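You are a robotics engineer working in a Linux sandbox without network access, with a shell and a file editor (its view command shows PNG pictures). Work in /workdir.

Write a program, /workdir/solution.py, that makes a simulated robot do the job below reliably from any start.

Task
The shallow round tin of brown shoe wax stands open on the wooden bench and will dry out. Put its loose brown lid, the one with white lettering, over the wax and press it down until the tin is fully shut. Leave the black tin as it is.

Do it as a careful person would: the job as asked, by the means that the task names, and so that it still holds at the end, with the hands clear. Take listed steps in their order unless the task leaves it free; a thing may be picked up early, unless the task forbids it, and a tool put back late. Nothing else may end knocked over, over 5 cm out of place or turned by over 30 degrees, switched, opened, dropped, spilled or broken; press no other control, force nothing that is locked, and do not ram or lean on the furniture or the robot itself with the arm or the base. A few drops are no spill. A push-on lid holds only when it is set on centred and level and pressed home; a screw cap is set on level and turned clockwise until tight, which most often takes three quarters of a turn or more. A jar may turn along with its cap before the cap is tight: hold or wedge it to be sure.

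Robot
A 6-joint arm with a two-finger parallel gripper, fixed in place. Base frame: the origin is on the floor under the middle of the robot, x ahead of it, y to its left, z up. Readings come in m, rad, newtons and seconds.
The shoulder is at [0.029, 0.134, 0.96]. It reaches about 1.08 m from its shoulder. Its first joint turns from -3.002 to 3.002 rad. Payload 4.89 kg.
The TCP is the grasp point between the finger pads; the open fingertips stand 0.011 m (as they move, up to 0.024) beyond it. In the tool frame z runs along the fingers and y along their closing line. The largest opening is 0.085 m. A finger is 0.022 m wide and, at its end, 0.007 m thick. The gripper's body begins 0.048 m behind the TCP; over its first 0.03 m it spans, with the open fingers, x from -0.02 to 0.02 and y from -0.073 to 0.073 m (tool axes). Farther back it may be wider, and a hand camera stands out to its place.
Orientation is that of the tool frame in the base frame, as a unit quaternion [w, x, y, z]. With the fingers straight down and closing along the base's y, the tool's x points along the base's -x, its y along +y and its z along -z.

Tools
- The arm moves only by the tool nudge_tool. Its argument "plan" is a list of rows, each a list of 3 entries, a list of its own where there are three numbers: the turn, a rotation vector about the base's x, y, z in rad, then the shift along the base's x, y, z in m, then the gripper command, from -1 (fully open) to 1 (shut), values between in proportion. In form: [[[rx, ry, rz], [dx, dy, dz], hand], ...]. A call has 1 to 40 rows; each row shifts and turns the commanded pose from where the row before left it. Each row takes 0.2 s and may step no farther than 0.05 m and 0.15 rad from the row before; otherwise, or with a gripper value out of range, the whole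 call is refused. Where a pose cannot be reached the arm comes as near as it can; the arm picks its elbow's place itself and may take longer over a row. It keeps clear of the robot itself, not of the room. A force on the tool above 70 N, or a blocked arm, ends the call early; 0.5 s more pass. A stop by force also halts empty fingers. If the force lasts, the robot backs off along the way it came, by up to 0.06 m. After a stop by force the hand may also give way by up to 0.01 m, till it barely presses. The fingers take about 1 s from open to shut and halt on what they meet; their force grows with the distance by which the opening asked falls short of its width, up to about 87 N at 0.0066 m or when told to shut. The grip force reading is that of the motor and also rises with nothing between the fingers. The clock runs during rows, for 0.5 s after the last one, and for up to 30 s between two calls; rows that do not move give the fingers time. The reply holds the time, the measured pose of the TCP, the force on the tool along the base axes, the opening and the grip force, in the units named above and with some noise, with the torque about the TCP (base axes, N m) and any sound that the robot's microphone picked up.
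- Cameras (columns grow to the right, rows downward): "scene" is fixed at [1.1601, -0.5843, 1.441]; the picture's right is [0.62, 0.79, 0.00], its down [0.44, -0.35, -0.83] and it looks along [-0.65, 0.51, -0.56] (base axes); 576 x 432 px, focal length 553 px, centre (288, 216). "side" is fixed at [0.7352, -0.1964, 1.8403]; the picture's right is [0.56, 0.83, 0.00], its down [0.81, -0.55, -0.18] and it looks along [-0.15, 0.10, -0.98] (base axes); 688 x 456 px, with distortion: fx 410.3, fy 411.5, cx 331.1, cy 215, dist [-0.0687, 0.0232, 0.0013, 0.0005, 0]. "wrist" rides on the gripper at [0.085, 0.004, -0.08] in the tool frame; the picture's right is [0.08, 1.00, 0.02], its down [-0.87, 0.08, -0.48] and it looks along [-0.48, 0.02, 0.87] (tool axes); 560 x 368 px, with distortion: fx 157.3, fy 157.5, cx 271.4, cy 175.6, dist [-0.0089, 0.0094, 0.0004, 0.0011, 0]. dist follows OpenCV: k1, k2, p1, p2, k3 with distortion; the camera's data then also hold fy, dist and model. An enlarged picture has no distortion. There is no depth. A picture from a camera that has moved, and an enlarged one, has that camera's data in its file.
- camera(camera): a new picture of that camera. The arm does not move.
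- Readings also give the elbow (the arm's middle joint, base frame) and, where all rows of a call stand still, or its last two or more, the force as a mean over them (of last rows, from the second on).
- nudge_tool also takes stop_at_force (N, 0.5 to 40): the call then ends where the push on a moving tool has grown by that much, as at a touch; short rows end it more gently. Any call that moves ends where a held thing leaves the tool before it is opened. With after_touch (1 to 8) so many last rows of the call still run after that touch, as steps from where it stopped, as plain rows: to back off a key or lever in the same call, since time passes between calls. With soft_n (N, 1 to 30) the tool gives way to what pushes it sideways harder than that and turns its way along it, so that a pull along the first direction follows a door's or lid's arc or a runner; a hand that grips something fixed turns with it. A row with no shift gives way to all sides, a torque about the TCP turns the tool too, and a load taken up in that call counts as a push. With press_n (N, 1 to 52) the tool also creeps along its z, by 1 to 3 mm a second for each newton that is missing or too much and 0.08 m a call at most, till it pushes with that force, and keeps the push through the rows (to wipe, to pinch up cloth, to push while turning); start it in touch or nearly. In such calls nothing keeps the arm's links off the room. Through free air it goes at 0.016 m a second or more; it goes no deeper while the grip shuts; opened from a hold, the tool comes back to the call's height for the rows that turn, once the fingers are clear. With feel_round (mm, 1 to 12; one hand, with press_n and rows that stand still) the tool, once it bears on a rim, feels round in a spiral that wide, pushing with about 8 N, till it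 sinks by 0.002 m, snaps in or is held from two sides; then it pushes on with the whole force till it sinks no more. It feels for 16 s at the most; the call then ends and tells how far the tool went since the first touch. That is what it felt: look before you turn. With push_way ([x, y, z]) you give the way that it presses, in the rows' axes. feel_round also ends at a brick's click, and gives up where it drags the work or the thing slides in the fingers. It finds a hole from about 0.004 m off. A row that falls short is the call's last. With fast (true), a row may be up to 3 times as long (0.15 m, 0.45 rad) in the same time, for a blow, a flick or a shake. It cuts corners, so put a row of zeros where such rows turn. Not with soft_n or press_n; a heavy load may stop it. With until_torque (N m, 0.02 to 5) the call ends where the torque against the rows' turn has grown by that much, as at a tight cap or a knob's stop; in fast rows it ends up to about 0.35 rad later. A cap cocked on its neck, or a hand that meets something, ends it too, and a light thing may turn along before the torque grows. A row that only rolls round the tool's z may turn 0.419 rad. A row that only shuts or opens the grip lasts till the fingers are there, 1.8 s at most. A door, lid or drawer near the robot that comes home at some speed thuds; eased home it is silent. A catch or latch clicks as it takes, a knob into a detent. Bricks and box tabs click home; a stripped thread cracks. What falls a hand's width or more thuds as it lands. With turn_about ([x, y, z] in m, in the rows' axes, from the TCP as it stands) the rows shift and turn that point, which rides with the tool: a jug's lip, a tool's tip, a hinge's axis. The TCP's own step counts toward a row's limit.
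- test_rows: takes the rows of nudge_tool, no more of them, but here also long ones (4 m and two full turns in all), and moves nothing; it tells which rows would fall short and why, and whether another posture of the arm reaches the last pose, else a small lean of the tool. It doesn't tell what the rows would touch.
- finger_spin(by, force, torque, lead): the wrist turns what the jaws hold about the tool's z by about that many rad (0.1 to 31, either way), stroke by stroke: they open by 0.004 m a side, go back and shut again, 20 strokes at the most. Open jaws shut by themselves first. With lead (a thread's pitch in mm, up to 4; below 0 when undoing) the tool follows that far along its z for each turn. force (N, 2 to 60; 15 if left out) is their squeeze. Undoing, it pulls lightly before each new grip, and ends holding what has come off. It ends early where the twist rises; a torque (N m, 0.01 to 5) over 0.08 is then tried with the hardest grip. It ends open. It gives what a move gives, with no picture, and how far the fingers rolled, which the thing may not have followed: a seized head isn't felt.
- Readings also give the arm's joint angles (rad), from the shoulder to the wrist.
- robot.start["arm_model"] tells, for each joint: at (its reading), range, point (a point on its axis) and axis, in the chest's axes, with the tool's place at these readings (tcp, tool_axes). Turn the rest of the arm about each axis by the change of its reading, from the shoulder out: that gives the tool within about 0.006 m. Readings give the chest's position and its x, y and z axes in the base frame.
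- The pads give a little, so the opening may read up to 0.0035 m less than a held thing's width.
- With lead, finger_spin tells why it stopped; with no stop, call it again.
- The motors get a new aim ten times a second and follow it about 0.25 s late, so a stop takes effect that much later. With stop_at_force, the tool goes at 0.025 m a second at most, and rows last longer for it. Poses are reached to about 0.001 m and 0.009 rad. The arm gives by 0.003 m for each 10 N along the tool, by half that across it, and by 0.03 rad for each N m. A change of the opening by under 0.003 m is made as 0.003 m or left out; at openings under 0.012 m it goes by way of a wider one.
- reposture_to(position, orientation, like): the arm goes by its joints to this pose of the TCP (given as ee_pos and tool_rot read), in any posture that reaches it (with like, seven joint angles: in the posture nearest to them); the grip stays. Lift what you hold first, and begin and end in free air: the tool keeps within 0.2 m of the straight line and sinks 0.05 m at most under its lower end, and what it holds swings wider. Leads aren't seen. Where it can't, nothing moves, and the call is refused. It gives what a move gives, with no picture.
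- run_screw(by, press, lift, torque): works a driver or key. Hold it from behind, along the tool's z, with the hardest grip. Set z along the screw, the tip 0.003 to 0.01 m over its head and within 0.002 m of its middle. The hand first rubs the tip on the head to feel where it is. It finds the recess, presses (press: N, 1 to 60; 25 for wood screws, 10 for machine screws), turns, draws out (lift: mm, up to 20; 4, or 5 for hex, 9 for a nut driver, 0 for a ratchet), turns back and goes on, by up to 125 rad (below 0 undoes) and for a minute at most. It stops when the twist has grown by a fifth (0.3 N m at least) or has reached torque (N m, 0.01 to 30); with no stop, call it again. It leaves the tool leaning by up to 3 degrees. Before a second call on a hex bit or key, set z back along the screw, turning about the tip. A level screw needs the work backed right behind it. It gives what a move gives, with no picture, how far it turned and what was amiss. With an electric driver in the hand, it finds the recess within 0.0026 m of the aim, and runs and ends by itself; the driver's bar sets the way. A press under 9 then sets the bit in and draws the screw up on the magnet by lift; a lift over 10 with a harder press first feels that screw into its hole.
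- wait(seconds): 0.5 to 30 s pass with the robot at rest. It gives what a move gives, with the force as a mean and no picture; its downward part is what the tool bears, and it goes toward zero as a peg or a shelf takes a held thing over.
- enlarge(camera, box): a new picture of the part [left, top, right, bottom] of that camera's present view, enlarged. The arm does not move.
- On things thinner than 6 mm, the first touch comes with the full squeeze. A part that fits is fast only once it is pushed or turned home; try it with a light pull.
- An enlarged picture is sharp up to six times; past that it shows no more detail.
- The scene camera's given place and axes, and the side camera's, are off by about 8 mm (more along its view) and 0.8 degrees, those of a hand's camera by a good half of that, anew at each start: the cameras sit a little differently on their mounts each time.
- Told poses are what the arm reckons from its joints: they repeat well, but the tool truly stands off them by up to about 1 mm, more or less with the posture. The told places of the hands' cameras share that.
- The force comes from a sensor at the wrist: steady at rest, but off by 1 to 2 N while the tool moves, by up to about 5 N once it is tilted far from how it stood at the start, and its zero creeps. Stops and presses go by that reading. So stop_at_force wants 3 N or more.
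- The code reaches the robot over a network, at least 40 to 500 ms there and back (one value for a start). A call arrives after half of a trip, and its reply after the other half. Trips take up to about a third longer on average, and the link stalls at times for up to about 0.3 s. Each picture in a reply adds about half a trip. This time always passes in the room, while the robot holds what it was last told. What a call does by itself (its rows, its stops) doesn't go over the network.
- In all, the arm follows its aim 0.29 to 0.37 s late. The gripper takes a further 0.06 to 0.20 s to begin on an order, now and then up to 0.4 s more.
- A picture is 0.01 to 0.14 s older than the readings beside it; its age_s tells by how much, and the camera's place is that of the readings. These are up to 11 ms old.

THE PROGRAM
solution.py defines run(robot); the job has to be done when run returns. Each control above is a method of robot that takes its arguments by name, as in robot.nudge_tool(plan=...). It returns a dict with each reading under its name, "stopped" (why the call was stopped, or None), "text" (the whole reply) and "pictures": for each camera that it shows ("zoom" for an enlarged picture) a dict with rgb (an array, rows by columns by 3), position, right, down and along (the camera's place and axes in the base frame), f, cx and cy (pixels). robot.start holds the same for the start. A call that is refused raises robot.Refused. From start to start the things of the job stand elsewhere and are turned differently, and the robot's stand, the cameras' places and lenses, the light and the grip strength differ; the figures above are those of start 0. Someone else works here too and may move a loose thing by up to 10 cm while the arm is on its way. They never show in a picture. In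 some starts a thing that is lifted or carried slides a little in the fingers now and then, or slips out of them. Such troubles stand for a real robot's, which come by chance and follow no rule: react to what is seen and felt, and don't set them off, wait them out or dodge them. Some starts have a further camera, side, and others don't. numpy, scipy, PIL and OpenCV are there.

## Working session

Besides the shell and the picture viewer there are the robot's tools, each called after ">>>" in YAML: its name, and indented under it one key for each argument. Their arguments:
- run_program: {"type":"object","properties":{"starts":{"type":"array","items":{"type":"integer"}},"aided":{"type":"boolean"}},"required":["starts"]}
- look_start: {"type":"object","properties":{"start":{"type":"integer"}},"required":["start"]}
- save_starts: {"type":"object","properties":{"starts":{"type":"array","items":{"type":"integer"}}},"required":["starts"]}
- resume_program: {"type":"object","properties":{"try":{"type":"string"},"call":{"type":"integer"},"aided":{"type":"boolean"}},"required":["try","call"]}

Start 0 reads:
time_s: 0.0
ee_pos: [0.4767, 0.2335, 1.1256]
tool_rot: [-0.001, 0.0, 1.0, 0.0]
ft_force: [0.0, 0.0, 0.0]
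ft_torque: [0.0, 0.0, 0.0]
opening: 0.0853
grip_force: 0.0
joint angles: [0.227, -0.079, 0.0, 1.689, 1.611, 1.571, 0.225]
elbow: [0.026, -0.0009, 1.3841]
chest position: [-0.0001, 0.0001, 0.9599]
chest axes: [[1.0, 0.0, 0.0], [0.0, 1.0, 0.0], [0.0, 0.0, 1.0]]
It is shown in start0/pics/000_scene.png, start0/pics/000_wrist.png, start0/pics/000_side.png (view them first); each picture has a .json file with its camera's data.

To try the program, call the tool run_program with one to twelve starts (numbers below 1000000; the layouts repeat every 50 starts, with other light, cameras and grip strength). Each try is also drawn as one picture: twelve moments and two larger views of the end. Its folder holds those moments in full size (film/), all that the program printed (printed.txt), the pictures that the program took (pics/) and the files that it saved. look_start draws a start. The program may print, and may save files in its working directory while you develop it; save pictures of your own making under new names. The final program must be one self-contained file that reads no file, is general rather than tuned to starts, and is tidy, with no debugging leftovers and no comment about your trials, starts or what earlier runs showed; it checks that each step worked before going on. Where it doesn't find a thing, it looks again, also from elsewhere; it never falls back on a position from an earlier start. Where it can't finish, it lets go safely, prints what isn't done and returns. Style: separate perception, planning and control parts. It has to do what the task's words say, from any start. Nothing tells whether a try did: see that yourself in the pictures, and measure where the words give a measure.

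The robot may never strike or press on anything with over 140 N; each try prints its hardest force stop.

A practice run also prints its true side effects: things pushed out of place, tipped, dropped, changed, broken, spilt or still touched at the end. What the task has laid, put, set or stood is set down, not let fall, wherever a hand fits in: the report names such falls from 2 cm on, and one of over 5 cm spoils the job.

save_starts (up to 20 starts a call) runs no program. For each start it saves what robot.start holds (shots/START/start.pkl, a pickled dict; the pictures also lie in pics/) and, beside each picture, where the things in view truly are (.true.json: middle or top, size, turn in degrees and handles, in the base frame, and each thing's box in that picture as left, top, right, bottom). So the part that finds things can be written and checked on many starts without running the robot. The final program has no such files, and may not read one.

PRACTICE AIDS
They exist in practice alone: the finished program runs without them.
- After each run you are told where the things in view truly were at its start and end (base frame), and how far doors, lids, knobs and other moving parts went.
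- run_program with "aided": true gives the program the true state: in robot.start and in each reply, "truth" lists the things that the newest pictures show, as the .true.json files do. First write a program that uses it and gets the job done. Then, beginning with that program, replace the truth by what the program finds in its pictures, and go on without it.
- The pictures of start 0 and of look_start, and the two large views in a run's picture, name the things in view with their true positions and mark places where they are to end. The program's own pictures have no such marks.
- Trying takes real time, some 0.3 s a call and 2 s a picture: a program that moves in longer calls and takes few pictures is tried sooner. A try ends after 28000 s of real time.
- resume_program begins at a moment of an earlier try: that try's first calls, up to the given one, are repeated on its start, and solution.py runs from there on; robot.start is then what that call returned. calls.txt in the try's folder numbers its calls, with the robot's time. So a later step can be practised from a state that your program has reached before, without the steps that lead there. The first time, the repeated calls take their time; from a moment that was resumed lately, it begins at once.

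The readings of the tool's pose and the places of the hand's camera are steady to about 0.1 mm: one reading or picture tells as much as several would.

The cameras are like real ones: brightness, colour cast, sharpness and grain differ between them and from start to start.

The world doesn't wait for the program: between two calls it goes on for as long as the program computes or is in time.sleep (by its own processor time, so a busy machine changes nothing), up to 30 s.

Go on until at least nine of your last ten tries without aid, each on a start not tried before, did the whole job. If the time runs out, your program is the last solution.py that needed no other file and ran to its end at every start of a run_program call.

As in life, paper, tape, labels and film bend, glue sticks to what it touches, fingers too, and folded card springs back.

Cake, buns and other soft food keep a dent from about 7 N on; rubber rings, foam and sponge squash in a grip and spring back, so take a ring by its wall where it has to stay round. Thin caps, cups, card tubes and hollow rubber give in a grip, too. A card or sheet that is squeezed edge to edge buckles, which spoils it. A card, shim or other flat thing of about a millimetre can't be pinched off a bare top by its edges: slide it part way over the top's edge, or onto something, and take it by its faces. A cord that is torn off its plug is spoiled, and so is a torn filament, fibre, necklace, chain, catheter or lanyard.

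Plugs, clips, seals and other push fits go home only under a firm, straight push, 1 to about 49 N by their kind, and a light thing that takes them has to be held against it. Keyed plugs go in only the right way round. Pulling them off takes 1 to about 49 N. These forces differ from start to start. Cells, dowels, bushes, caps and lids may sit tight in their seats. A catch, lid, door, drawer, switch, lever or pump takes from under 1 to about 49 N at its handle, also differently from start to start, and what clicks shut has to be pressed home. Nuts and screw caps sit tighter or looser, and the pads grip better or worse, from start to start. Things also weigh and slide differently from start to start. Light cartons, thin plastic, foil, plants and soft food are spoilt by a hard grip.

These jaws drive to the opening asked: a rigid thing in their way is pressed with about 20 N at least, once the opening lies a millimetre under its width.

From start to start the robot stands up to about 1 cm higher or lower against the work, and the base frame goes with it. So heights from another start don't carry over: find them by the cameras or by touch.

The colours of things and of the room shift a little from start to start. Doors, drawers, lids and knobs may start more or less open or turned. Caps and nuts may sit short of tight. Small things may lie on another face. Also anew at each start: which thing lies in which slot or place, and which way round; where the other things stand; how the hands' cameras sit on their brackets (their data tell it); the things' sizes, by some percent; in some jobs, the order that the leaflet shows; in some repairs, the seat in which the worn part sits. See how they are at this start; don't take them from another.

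```bash
cd /workdir && ls -laR . | head -50 && for f in start0/pics/*.json; do echo $f; cat $f; echo; done; nproc; python3 -V
```

```text
.:
total 16
drwxr-xr-x  4 agent agent 4096 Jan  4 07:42 .
drwxr-xr-x 22 root  root  4096 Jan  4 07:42 ..
drwxr-xr-x  2 agent agent 4096 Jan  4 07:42 pics
drwxr-xr-x  3 agent agent 4096 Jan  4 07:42 start0

./pics:
total 8
drwxr-xr-x 2 agent agent 4096 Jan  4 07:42 .
drwxr-xr-x 4 agent agent 4096 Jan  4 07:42 ..

./start0:
total 12
drwxr-xr-x 3 agent agent 4096 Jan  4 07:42 .
drwxr-xr-x 4 agent agent 4096 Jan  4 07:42 ..
drwxr-xr-x 2 agent agent 4096 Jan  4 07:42 pics

./start0/pics:
total 976
drwxr-xr-x 2 agent agent   4096 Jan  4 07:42 .
drwxr-xr-x 3 agent agent   4096 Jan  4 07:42 ..
-rw-r--r-- 1 agent agent    196 Jan  1  1970 000_scene.json
-rw-r--r-- 1 agent agent 355246 Jan  1  1970 000_scene.png
-rw-r--r-- 1 agent agent    276 Jan  1  1970 000_side.json
-rw-r--r-- 1 agent agent 389692 Jan  1  1970 000_side.png
-rw-r--r-- 1 agent agent    276 Jan  1  1970 000_wrist.json
-rw-r--r-- 1 agent agent 227699 Jan  1  1970 000_wrist.png
start0/pics/000_scene.json
{"position": [1.1601, -0.5843, 1.441], "right": [0.6155, 0.7881, 0.0], "down": [0.4432, -0.3462, -0.8269], "along": [-0.6516, 0.509, -0.5624], "f": 552.6, "cx": 288.0, "cy": 216.0, "age_s": 0.088}
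start0/pics/000_side.json
{"position": [0.7352, -0.1964, 1.8403], "right": [0.5611, 0.8277, 0.0], "down": [0.8147, -0.5523, -0.1766], "along": [-0.1462, 0.0991, -0.9843], "f": 410.3, "cx": 331.1, "cy": 215.0, "fy": 411.5, "dist": [-0.0687, 0.0232, 0.0013, 0.0005, 0], "model": "radial", "age_s": 0.083}
start0/pics/000_wrist.json
{"position": [0.3916, 0.2375, 1.207], "right": [-0.0819, 0.9964, -0.0216], "down": [0.8728, 0.0822, 0.4811], "along": [0.4812, 0.0205, -0.8764], "f": 157.3, "cx": 271.4, "cy": 175.6, "fy": 157.5, "dist": [-0.0089, 0.0094, 0.0004, 0.0011, 0], "model": "radial", "age_s": 0.013}
2
Python 3.13.15
```

View /workdir/start0/pics/000_scene.png

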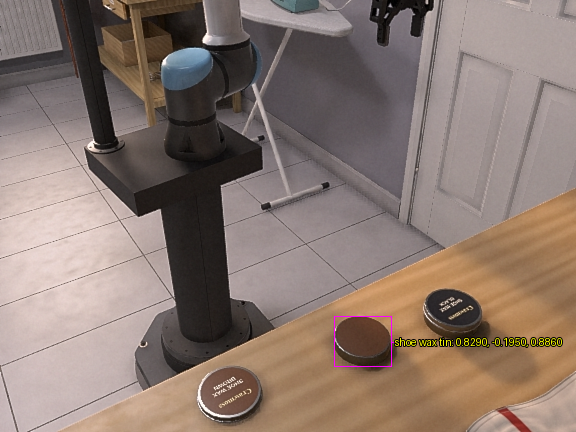

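View /workdir/start0/pics/000_wrist.png

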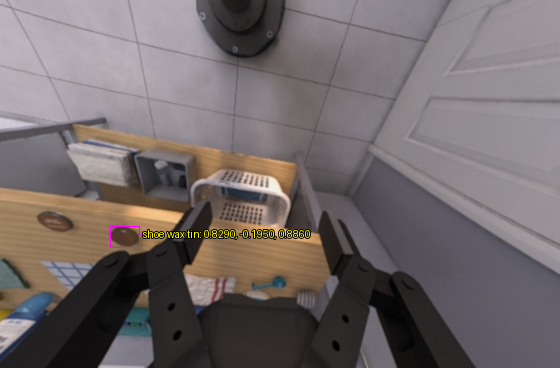

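View /workdir/start0/pics/000_side.png

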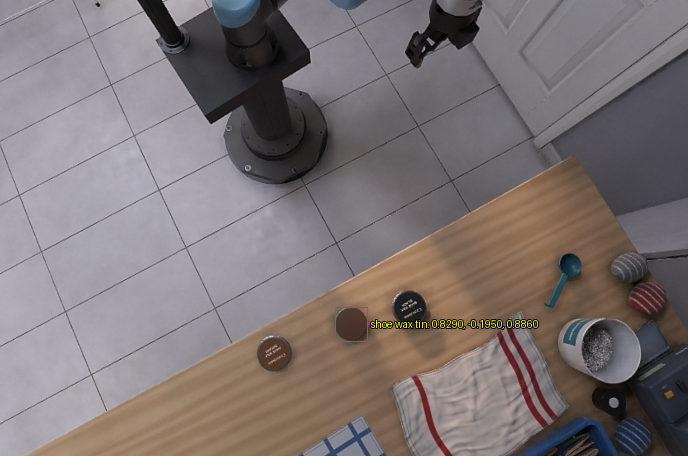

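>>> save_starts:
  starts: [0,1,2,3,4,5,6,7,8,9,10,11,12,13,14,15,16,17,18,19]

```text
shots/0: start.pkl, pics/000_scene.true.json, pics/000_wrist.true.json, pics/000_side.true.json
shots/1: start.pkl, pics/000_scene.true.json, pics/000_wrist.true.json, pics/000_side.true.json
shots/2: start.pkl, pics/000_scene.true.json, pics/000_wrist.true.json, pics/000_side.true.json
shots/3: start.pkl, pics/000_scene.true.json, pics/000_wrist.true.json, pics/000_side.true.json
shots/4: start.pkl, pics/000_scene.true.json, pics/000_wrist.true.json, pics/000_side.true.json
shots/5: start.pkl, pics/000_scene.true.json, pics/000_wrist.true.json, pics/000_side.true.json
shots/6: start.pkl, pics/000_scene.true.json, pics/000_wrist.true.json, pics/000_side.true.json
shots/7: start.pkl, pics/000_scene.true.json, pics/000_wrist.true.json, pics/000_side.true.json
shots/8: start.pkl, pics/000_scene.true.json, pics/000_wrist.true.json, pics/000_side.true.json
shots/9: start.pkl, pics/000_scene.true.json, pics/000_wrist.true.json, pics/000_side.true.json
shots/10: start.pkl, pics/000_scene.true.json, pics/000_wrist.true.json, pics/000_side.true.json
shots/11: start.pkl, pics/000_scene.true.json, pics/000_wrist.true.json, pics/000_side.true.json
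shots/12: start.pkl, pics/000_scene.true.json, pics/000_wrist.true.json, pics/000_side.true.json
shots/13: start.pkl, pics/000_scene.true.json, pics/000_wrist.true.json, pics/000_side.true.json
shots/14: start.pkl, pics/000_scene.true.json, pics/000_wrist.true.json, pics/000_side.true.json
shots/15: start.pkl, pics/000_scene.true.json, pics/000_wrist.true.json, pics/000_side.true.json
shots/16: start.pkl, pics/000_scene.true.json, pics/000_wrist.true.json, pics/000_side.true.json
shots/17: start.pkl, pics/000_scene.true.json, pics/000_wrist.true.json, pics/000_side.true.json
shots/18: start.pkl, pics/000_scene.true.json, pics/000_wrist.true.json, pics/000_side.true.json
shots/19: start.pkl, pics/000_scene.true.json, pics/000_wrist.true.json, pics/000_side.true.json
```

```bash
cd /workdir && ls -R shots/0 && for f in shots/0/pics/*.true.json shots/1/pics/*.true.json; do echo $f; cat $f; echo; done; python3 -c "
import pickle
d=pickle.load(open('shots/0/start.pkl','rb'))
for k,v in d.items():
    if k=='pictures':
        for c,p in v.items(): print(c,{a:(b.shape if hasattr(b,'shape') else b) for a,b in p.items()})
    else: print(k,repr(v))
"; python3 -c "import cv2,scipy,numpy;print(cv2.__version__,scipy.__version__,numpy.__version__)"; pip list 2>/dev/null
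```

```text
shots/0:
pics
start.pkl

shots/0/pics:
000_scene.json
000_scene.png
000_scene.true.json
000_side.json
000_side.png
000_side.true.json
000_wrist.json
000_wrist.png
000_wrist.true.json
shots/0/pics/000_scene.true.json
{"time_s": 0.0, "things": [{"name": "shoe wax tin", "centre": [0.829, -0.195, 0.886], "size": [0.074, 0.074, 0.016], "yaw": 52.0, "tilt": 0, "foot_top_z": [0.878, 0.894], "box": [334, 316, 391, 366]}]}
shots/0/pics/000_side.true.json
{"time_s": 0.0, "things": [{"name": "shoe wax tin", "centre": [0.829, -0.195, 0.886], "size": [0.074, 0.074, 0.016], "yaw": 52.0, "tilt": 0, "foot_top_z": [0.878, 0.894], "box": [335, 307, 367, 341]}]}
shots/0/pics/000_wrist.true.json
{"time_s": 0.0, "things": [{"name": "shoe wax tin", "centre": [0.829, -0.195, 0.886], "size": [0.074, 0.074, 0.016], "yaw": 52.0, "tilt": 0, "foot_top_z": [0.878, 0.894], "box": [110, 226, 139, 247]}]}
shots/1/pics/000_scene.true.json
{"time_s": 0.0, "things": [{"name": "shoe wax tin", "centre": [0.79, -0.389, 0.887], "size": [0.074, 0.074, 0.016], "yaw": -44.0, "tilt": 0, "foot_top_z": [0.879, 0.895], "box": [384, 308, 442, 360]}]}
shots/1/pics/000_side.true.json
{"time_s": 0.0, "things": [{"name": "shoe wax tin", "centre": [0.79, -0.389, 0.887], "size": [0.074, 0.074, 0.016], "yaw": -44.0, "tilt": 0, "foot_top_z": [0.879, 0.895], "box": [312, 371, 356, 415]}]}
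shots/1/pics/000_wrist.true.json
{"time_s": 0.0, "things": [{"name": "shoe wax tin", "centre": [0.79, -0.389, 0.887], "size": [0.074, 0.074, 0.016], "yaw": -44.0, "tilt": 0, "foot_top_z": [0.879, 0.895], "box": [317, 315, 336, 327]}]}
stopped None
text 'time_s: 0.0\nee_pos: [0.4767, 0.2335, 1.1256]\ntool_rot: [-0.001, 0.0, 1.0, 0.0]\nft_force: [0.0, 0.0, 0.0]\nft_torque: [0.0, 0.0, 0.0]\nopening: 0.0853\ngrip_force: 0.0\njoint angles: [0.227, -0.079, 0.0, 1.689, 1.611, 1.571, 0.225]\nelbow: [0.026, -0.0009, 1.3841]\nchest position: [-0.0001, 0.0001, 0.9599]\nchest axes: [[1.0, 0.0, 0.0], [0.0, 1.0, 0.0], [0.0, 0.0, 1.0]]'
time_s 0.0
ee_pos [0.4767, 0.2335, 1.1256]
tool_rot [-0.001, 0.0, 1.0, 0.0]
ft_force [0.0, 0.0, 0.0]
ft_torque [0.0, 0.0, 0.0]
opening 0.0853
grip_force 0.0
joint angles [0.227, -0.079, 0.0, 1.689, 1.611, 1.571, 0.225]
elbow [0.026, -0.0009, 1.3841]
chest position [-0.0001, 0.0001, 0.9599]
chest axes [[1.0, 0.0, 0.0], [0.0, 1.0, 0.0], [0.0, 0.0, 1.0]]
scene {'position': (3,), 'right': (3,), 'down': (3,), 'along': (3,), 'f': 552.6, 'cx': 288.0, 'cy': 216.0, 'age_s': 0.088, 'rgb': (432, 576, 3)}
wrist {'position': (3,), 'right': (3,), 'down': (3,), 'along': (3,), 'f': 157.3, 'cx': 271.4, 'cy': 175.6, 'fy': 157.5, 'dist': (5,), 'model': 'radial', 'age_s': 0.013, 'rgb': (368, 560, 3)}
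side {'position': (3,), 'right': (3,), 'down': (3,), 'along': (3,), 'f': 410.3, 'cx': 331.1, 'cy': 215.0, 'fy': 411.5, 'dist': (5,), 'model': 'radial', 'age_s': 0.083, 'rgb': (456, 688, 3)}
arm_model {'at': [0.22602, -0.07837, 0.0, 1.68983, 1.61059, 1.56992, 0.22585], 'range': [[-2.96706, 2.96706], [-1.65806, 1.95477], [0.0, 0.0], [0.03491, 2.86234], [-1.15192, 4.76475], [-2.96706, 2.96706], [-3.05433, 3.05433]], 'point': [[0.06, 0.0, 0.0], [0.0291, 0.1345, 0.0], [0.0291, 0.1345, 0.0], [0.026, -0.0006, 0.4237], [0.4077, 0.0872, 0.4078], [0.3792, 0.2109, 0.4078], [0.4766, 0.2334, 0.3077]], 'axis': [[0.0, 0.0, 1.0], [-0.2242, 0.9745, 0.0], [0.0, 0.0, 0.0], [-0.2242, 0.9745, 0.0], [0.2242, -0.9745, 0.0], [-0.9745, -0.2242, 0.0008], [-0.0009, 0.0006, -1.0]], 'slides': [False, False, False, False, False, False, False], 'tcp': [0.4765, 0.2335, 0.1656], 'tool_axes': [[-1.0, -0.0003, 0.0009], [-0.0003, 1.0, 0.0006], [-0.0009, 0.0006, -1.0]]}
4.12.0 1.16.1 2.3.5
```

>>> save_starts:
  starts: [20,21,22,23,24,25,26,27,28,29]

```text
shots/20: start.pkl, pics/000_scene.true.json, pics/000_wrist.true.json, pics/000_side.true.json
shots/21: start.pkl, pics/000_scene.true.json, pics/000_wrist.true.json, pics/000_side.true.json
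shots/22: start.pkl, pics/000_scene.true.json, pics/000_wrist.true.json, pics/000_side.true.json
shots/23: start.pkl, pics/000_scene.true.json, pics/000_wrist.true.json, pics/000_side.true.json
shots/24: start.pkl, pics/000_scene.true.json, pics/000_wrist.true.json, pics/000_side.true.json
shots/25: start.pkl, pics/000_scene.true.json, pics/000_wrist.true.json, pics/000_side.true.json
shots/26: start.pkl, pics/000_scene.true.json, pics/000_wrist.true.json, pics/000_side.true.json
shots/27: start.pkl, pics/000_scene.true.json, pics/000_wrist.true.json, pics/000_side.true.json
shots/28: start.pkl, pics/000_scene.true.json, pics/000_wrist.true.json, pics/000_side.true.json
shots/29: start.pkl, pics/000_scene.true.json, pics/000_wrist.true.json, pics/000_side.true.json
```

```bash
cd /workdir && mkdir -p dev && cat > dev/mont.py <<'E'
import pickle,json,numpy as np,cv2
for s in range(30):
    d=pickle.load(open(f'shots/{s}/start.pkl','rb'))
    t=json.load(open(f'shots/{s}/pics/000_scene.true.json'))['things']
    p=d['pictures']
    print(s,d['ee_pos'],d['tool_rot'],d['chest position'],[(x['name'],x['centre'],x['size']) for x in t],{c:(q['rgb'].shape[:2],q['f']) for c,q in p.items()},p['scene']['position'])
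for cam in ['scene','side','wrist']:
  for k in range(0,30,12):
    ims=[]
    for s in range(k,k+12):
        if s>=30: ims.append(np.zeros((360,480,3),np.uint8));continue
        d=pickle.load(open(f'shots/{s}/start.pkl','rb'))
        im=cv2.resize(d['pictures'][cam]['rgb'],(480,360),interpolation=cv2.INTER_AREA) if cam in d['pictures'] else np.zeros((360,480,3),np.uint8)
        cv2.putText(im,str(s),(5,25),0,0.9,(255,255,0),2); ims.append(im)
    M=np.vstack([np.hstack(ims[i:i+4]) for i in range(0,12,4)])
    cv2.imwrite(f'dev/m_{cam}_{k}.png',M[:,:,::-1])
E
python3 dev/mont.py
```

```text
0 [0.4767, 0.2335, 1.1256] [-0.001, 0.0, 1.0, 0.0] [-0.0001, 0.0001, 0.9599] [('shoe wax tin', [0.829, -0.195, 0.886], [0.074, 0.074, 0.016])] {'scene': ((432, 576), 552.6), 'wrist': ((368, 560), 157.3), 'side': ((456, 688), 410.3)} [ 1.1601 -0.5843  1.441 ]
1 [0.1849, -0.5525, 1.1112] [0.0, 0.0, 1.0, 0.0] [-0.0, -0.0, 0.96] [('shoe wax tin', [0.79, -0.389, 0.887], [0.074, 0.074, 0.016])] {'scene': ((432, 576), 549.5), 'wrist': ((368, 560), 156.2), 'side': ((456, 688), 497.1)} [ 1.0921 -0.7596  1.4813]
2 [0.3653, -0.2702, 1.1837] [0.001, -0.001, 1.0, 0.0] [-0.0001, 0.0001, 0.96] [('shoe wax tin', [0.898, -0.099, 0.894], [0.074, 0.074, 0.016])] {'scene': ((432, 576), 449.3), 'wrist': ((368, 560), 156.5), 'side': ((456, 688), 568.1)} [1.1608 0.0543 1.5917]
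3 [0.3895, -0.3591, 1.0829] [0.0, 0.0, 1.0, 0.0] [-0.0001, -0.0, 0.96] [('shoe wax tin', [0.822, -0.039, 0.879], [0.074, 0.074, 0.016])] {'scene': ((432, 576), 593.5), 'wrist': ((368, 560), 175.1), 'side': ((456, 688), 484.1)} [ 0.8034 -0.7899  1.4157]
4 [0.4481, -0.2471, 1.0905] [-0.001, 0.0, 1.0, 0.0] [-0.0001, -0.0003, 0.9599] [('shoe wax tin', [0.95, -0.342, 0.896], [0.074, 0.074, 0.016])] {'scene': ((432, 576), 558.3), 'wrist': ((368, 560), 153.6), 'side': ((456, 688), 573.8)} [ 1.1831 -0.2438  1.6432]
5 [0.4161, -0.2214, 1.0732] [0.0, 0.001, 1.0, -0.001] [-0.0001, 0.0001, 0.9599] [('shoe wax tin', [0.839, -0.271, 0.886], [0.074, 0.074, 0.016])] {'scene': ((432, 576), 593.5), 'wrist': ((368, 560), 163.9), 'side': ((456, 688), 556.9)} [ 0.9952 -0.6628  1.556 ]
6 [0.3161, -0.3215, 1.1793] [0.0, 0.0, 1.0, 0.0] [0.0001, 0.0, 0.9599] [('shoe wax tin', [0.935, -0.115, 0.897], [0.074, 0.074, 0.016])] {'scene': ((432, 576), 515.6), 'wrist': ((368, 560), 185.0), 'side': ((456, 688), 389.5)} [ 0.8191 -0.8501  1.5019]
7 [0.1601, -0.4192, 1.0899] [-0.001, 0.0, 1.0, -0.001] [0.0001, 0.0, 0.96] [('shoe wax tin', [0.908, -0.445, 0.879], [0.074, 0.074, 0.016])] {'scene': ((432, 576), 506.7), 'wrist': ((368, 560), 157.9), 'side': ((456, 688), 545.0)} [0.4235 0.2036 1.6068]
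8 [0.3757, 0.2552, 1.1707] [0.0, 0.0, 1.0, 0.0] [0.0, -0.0001, 0.9599] [('shoe wax tin', [0.843, 0.088, 0.897], [0.074, 0.074, 0.016])] {'scene': ((432, 576), 490.3), 'wrist': ((368, 560), 199.5), 'side': ((456, 688), 556.9)} [ 1.0994 -0.3524  1.5341]
9 [0.5457, -0.1291, 1.172] [0.0, 0.001, 1.0, 0.0] [-0.0001, -0.0, 0.96] [('shoe wax tin', [0.761, -0.337, 0.896], [0.074, 0.074, 0.016]), ('wax tin lid', [0.817, -0.178, 0.908], [0.077, 0.077, 0.008]), ('shoe wax tin', [0.817, -0.178, 0.896], [0.074, 0.074, 0.016])] {'scene': ((432, 576), 593.5), 'wrist': ((368, 560), 192.1), 'side': ((456, 688), 568.1)} [ 0.9382 -0.0178  1.614 ]
10 [0.4478, -0.4501, 1.0885] [0.0, 0.0, 1.0, 0.0] [0.0, 0.0001, 0.96] [('shoe wax tin', [0.871, -0.252, 0.894], [0.074, 0.074, 0.016])] {'scene': ((432, 576), 553.2), 'wrist': ((368, 560), 214.5), 'side': ((456, 688), 529.4)} [ 0.3877 -0.7077  1.5733]
11 [0.4234, 0.2263, 1.0846] [0.001, -0.001, 1.0, 0.0] [-0.0001, -0.0, 0.96] [('shoe wax tin', [0.997, -0.097, 0.884], [0.074, 0.074, 0.016])] {'scene': ((432, 576), 516.8), 'wrist': ((368, 560), 150.7), 'side': ((456, 688), 425.0)} [1.0506 0.4493 1.6426]
12 [0.4797, 0.1968, 1.1489] [0.0, 0.0, 1.0, 0.0] [-0.0, -0.0001, 0.96] [('shoe wax tin', [0.804, -0.24, 0.888], [0.074, 0.074, 0.016])] {'scene': ((432, 576), 508.7), 'wrist': ((368, 560), 159.0), 'side': ((456, 688), 538.9)} [ 0.2656 -0.4653  1.6197]
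13 [0.3769, -0.2635, 1.1724] [0.0, 0.0, 1.0, 0.0] [-0.0001, -0.0, 0.9603] [('shoe wax tin', [0.926, -0.306, 0.88], [0.074, 0.074, 0.016])] {'scene': ((432, 576), 569.1), 'wrist': ((368, 560), 161.3), 'side': ((456, 688), 408.7)} [ 1.07   -0.8115  1.4654]
14 [0.5259, 0.1929, 1.1586] [-0.001, 0.001, 1.0, 0.001] [-0.0001, -0.0, 0.9602] [('shoe wax tin', [0.95, -0.358, 0.892], [0.074, 0.074, 0.016])] {'scene': ((432, 576), 474.4), 'wrist': ((368, 560), 178.1), 'side': ((456, 688), 398.0)} [ 0.8679 -0.788   1.535 ]
15 [0.4956, 0.1236, 1.1399] [0.001, 0.0, 1.0, 0.0] [0.0001, 0.0002, 0.9599] [('shoe wax tin', [1.0, -0.187, 0.893], [0.074, 0.074, 0.016])] {'scene': ((432, 576), 473.9), 'wrist': ((368, 560), 234.5), 'side': ((456, 688), 551.4)} [ 1.2473 -0.5037  1.6083]
16 [0.4225, -0.3704, 1.1107] [0.0, -0.001, 1.0, 0.0] [0.0001, -0.0002, 0.96] [('shoe wax tin', [0.809, -0.153, 0.89], [0.074, 0.074, 0.016]), ('wax tin lid', [0.777, -0.407, 0.886], [0.077, 0.077, 0.008])] {'scene': ((432, 576), 593.5), 'wrist': ((368, 560), 138.3), 'side': ((456, 688), 480.8)} [ 1.0547 -0.6834  1.4116]
17 [0.5191, 0.0029, 1.1029] [0.0, 0.0, 1.0, 0.0] [0.0001, -0.0, 0.96] [('shoe wax tin', [0.864, -0.281, 0.878], [0.074, 0.074, 0.016]), ('wax tin lid', [0.844, -0.1, 0.891], [0.077, 0.077, 0.008]), ('shoe wax tin', [0.844, -0.1, 0.878], [0.074, 0.074, 0.016])] {'scene': ((432, 576), 553.7), 'wrist': ((368, 560), 168.6), 'side': ((456, 688), 568.1)} [ 0.7663 -0.6355  1.6318]
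18 [0.5443, 0.133, 1.1573] [0.0, 0.0, 1.0, 0.0] [0.0001, -0.0001, 0.96] [('shoe wax tin', [0.92, -0.106, 0.889], [0.074, 0.074, 0.016]), ('wax tin lid', [0.896, 0.053, 0.901], [0.077, 0.077, 0.008]), ('shoe wax tin', [0.896, 0.053, 0.889], [0.074, 0.074, 0.016])] {'scene': ((432, 576), 584.8), 'wrist': ((368, 560), 159.6), 'side': ((456, 688), 579.6)} [ 0.3604 -0.4142  1.5944]
19 [0.5599, -0.2713, 1.0939] [0.0, 0.0, 1.0, 0.0] [-0.0003, 0.0001, 0.96] [('shoe wax tin', [0.759, -0.214, 0.887], [0.074, 0.074, 0.016]), ('wax tin lid', [0.774, -0.431, 0.883], [0.077, 0.077, 0.008]), ('wax tin lid', [0.835, -0.105, 0.899], [0.077, 0.077, 0.008]), ('shoe wax tin', [0.835, -0.105, 0.887], [0.074, 0.074, 0.016])] {'scene': ((432, 576), 571.6), 'wrist': ((368, 560), 181.0), 'side': ((456, 688), 556.9)} [ 0.9874 -0.64    1.5103]
20 [0.5572, -0.062, 1.092] [0.001, 0.0, 1.0, 0.0] [0.0, 0.0002, 0.96] [('shoe wax tin', [0.941, -0.275, 0.882], [0.074, 0.074, 0.016]), ('wax tin lid', [0.833, 0.079, 0.894], [0.077, 0.077, 0.008]), ('shoe wax tin', [0.833, 0.079, 0.882], [0.074, 0.074, 0.016]), ('wax tin lid', [0.823, -0.248, 0.878], [0.077, 0.077, 0.008])] {'scene': ((432, 576), 505.8), 'wrist': ((368, 560), 152.5), 'side': ((456, 688), 573.8)} [ 1.1821 -0.4176  1.5985]
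21 [0.3157, -0.3655, 1.1384] [0.0, 0.0, 1.0, 0.001] [0.0, -0.0, 0.96] [('shoe wax tin', [0.888, -0.14, 0.89], [0.074, 0.074, 0.016])] {'scene': ((432, 576), 593.5), 'wrist': ((368, 560), 164.9), 'side': ((456, 688), 573.8)} [0.6875 0.3505 1.5846]
22 [0.3002, 0.3185, 1.1455] [0.0, 0.0, 1.0, 0.0] [0.0001, -0.0, 0.9598] [('shoe wax tin', [0.751, 0.439, 0.888], [0.074, 0.074, 0.016]), ('wax tin lid', [0.446, 0.614, 0.9], [0.077, 0.077, 0.008]), ('shoe wax tin', [0.446, 0.614, 0.888], [0.074, 0.074, 0.016]), ('wax tin lid', [0.654, 0.336, 0.884], [0.077, 0.077, 0.008])] {'scene': ((432, 576), 502.9), 'wrist': ((368, 560), 161.3), 'side': ((456, 688), 546.0)} [1.1552 0.4509 1.4549]
23 [0.4762, -0.2965, 1.1372] [0.0, 0.0, 1.0, 0.0] [0.0001, -0.0, 0.9601] [('shoe wax tin', [0.902, -0.55, 0.888], [0.074, 0.074, 0.016]), ('wax tin lid', [0.823, -0.236, 0.9], [0.077, 0.077, 0.008]), ('shoe wax tin', [0.823, -0.236, 0.888], [0.074, 0.074, 0.016])] {'scene': ((432, 576), 465.8), 'wrist': ((368, 560), 152.0), 'side': ((456, 688), 568.1)} [ 1.1409 -0.594   1.6462]
24 [0.2153, -0.4407, 1.1607] [-0.001, 0.0, 1.0, 0.0] [0.0001, -0.0001, 0.96] [('shoe wax tin', [0.86, -0.244, 0.894], [0.074, 0.074, 0.016])] {'scene': ((432, 576), 506.9), 'wrist': ((368, 560), 174.9), 'side': ((456, 688), 551.7)} [1.0044 0.0856 1.6303]
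25 [0.4159, -0.4054, 1.1256] [0.0, 0.0, 1.0, 0.001] [-0.0002, -0.0002, 0.96] [('shoe wax tin', [0.966, -0.376, 0.889], [0.074, 0.074, 0.016]), ('wax tin lid', [0.783, -0.43, 0.885], [0.077, 0.077, 0.008])] {'scene': ((432, 576), 458.7), 'wrist': ((368, 560), 150.6), 'side': ((456, 688), 579.6)} [ 1.2066 -0.4734  1.6228]
26 [0.4514, -0.2725, 1.121] [0.0, 0.0, 1.0, 0.0] [-0.0001, -0.0001, 0.9601] [('shoe wax tin', [0.771, -0.027, 0.894], [0.074, 0.074, 0.016]), ('wax tin lid', [0.775, -0.277, 0.89], [0.077, 0.077, 0.008])] {'scene': ((432, 576), 593.5), 'wrist': ((368, 560), 168.0), 'side': ((456, 688), 579.6)} [ 1.1251 -0.3561  1.4716]
27 [0.3706, 0.2268, 1.1695] [0.0, -0.001, 1.0, 0.002] [-0.0001, -0.0001, 0.9599] [('shoe wax tin', [0.787, -0.041, 0.886], [0.074, 0.074, 0.016])] {'scene': ((432, 576), 509.3), 'wrist': ((368, 560), 148.3), 'side': ((456, 688), 391.7)} [0.9729 0.378  1.6342]
28 [0.458, -0.37, 1.1112] [0.0, 0.001, 1.0, 0.001] [0.0002, 0.0, 0.9602] [('shoe wax tin', [0.85, -0.56, 0.879], [0.074, 0.074, 0.016]), ('wax tin lid', [0.712, -0.589, 0.875], [0.077, 0.077, 0.008]), ('wax tin lid', [0.8, -0.27, 0.891], [0.077, 0.077, 0.008]), ('shoe wax tin', [0.8, -0.27, 0.879], [0.074, 0.074, 0.016])] {'scene': ((432, 576), 593.5), 'wrist': ((368, 560), 279.6), 'side': ((456, 688), 556.9)} [ 0.2334 -0.928   1.4115]
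29 [0.3579, -0.3439, 1.1829] [0.0, 0.0, 1.0, 0.0] [0.0, 0.0, 0.9601] [('shoe wax tin', [0.912, -0.468, 0.89], [0.074, 0.074, 0.016])] {'scene': ((432, 576), 583.4), 'wrist': ((368, 560), 146.0), 'side': ((456, 688), 585.3)} [0.9167 0.071  1.6008]
```

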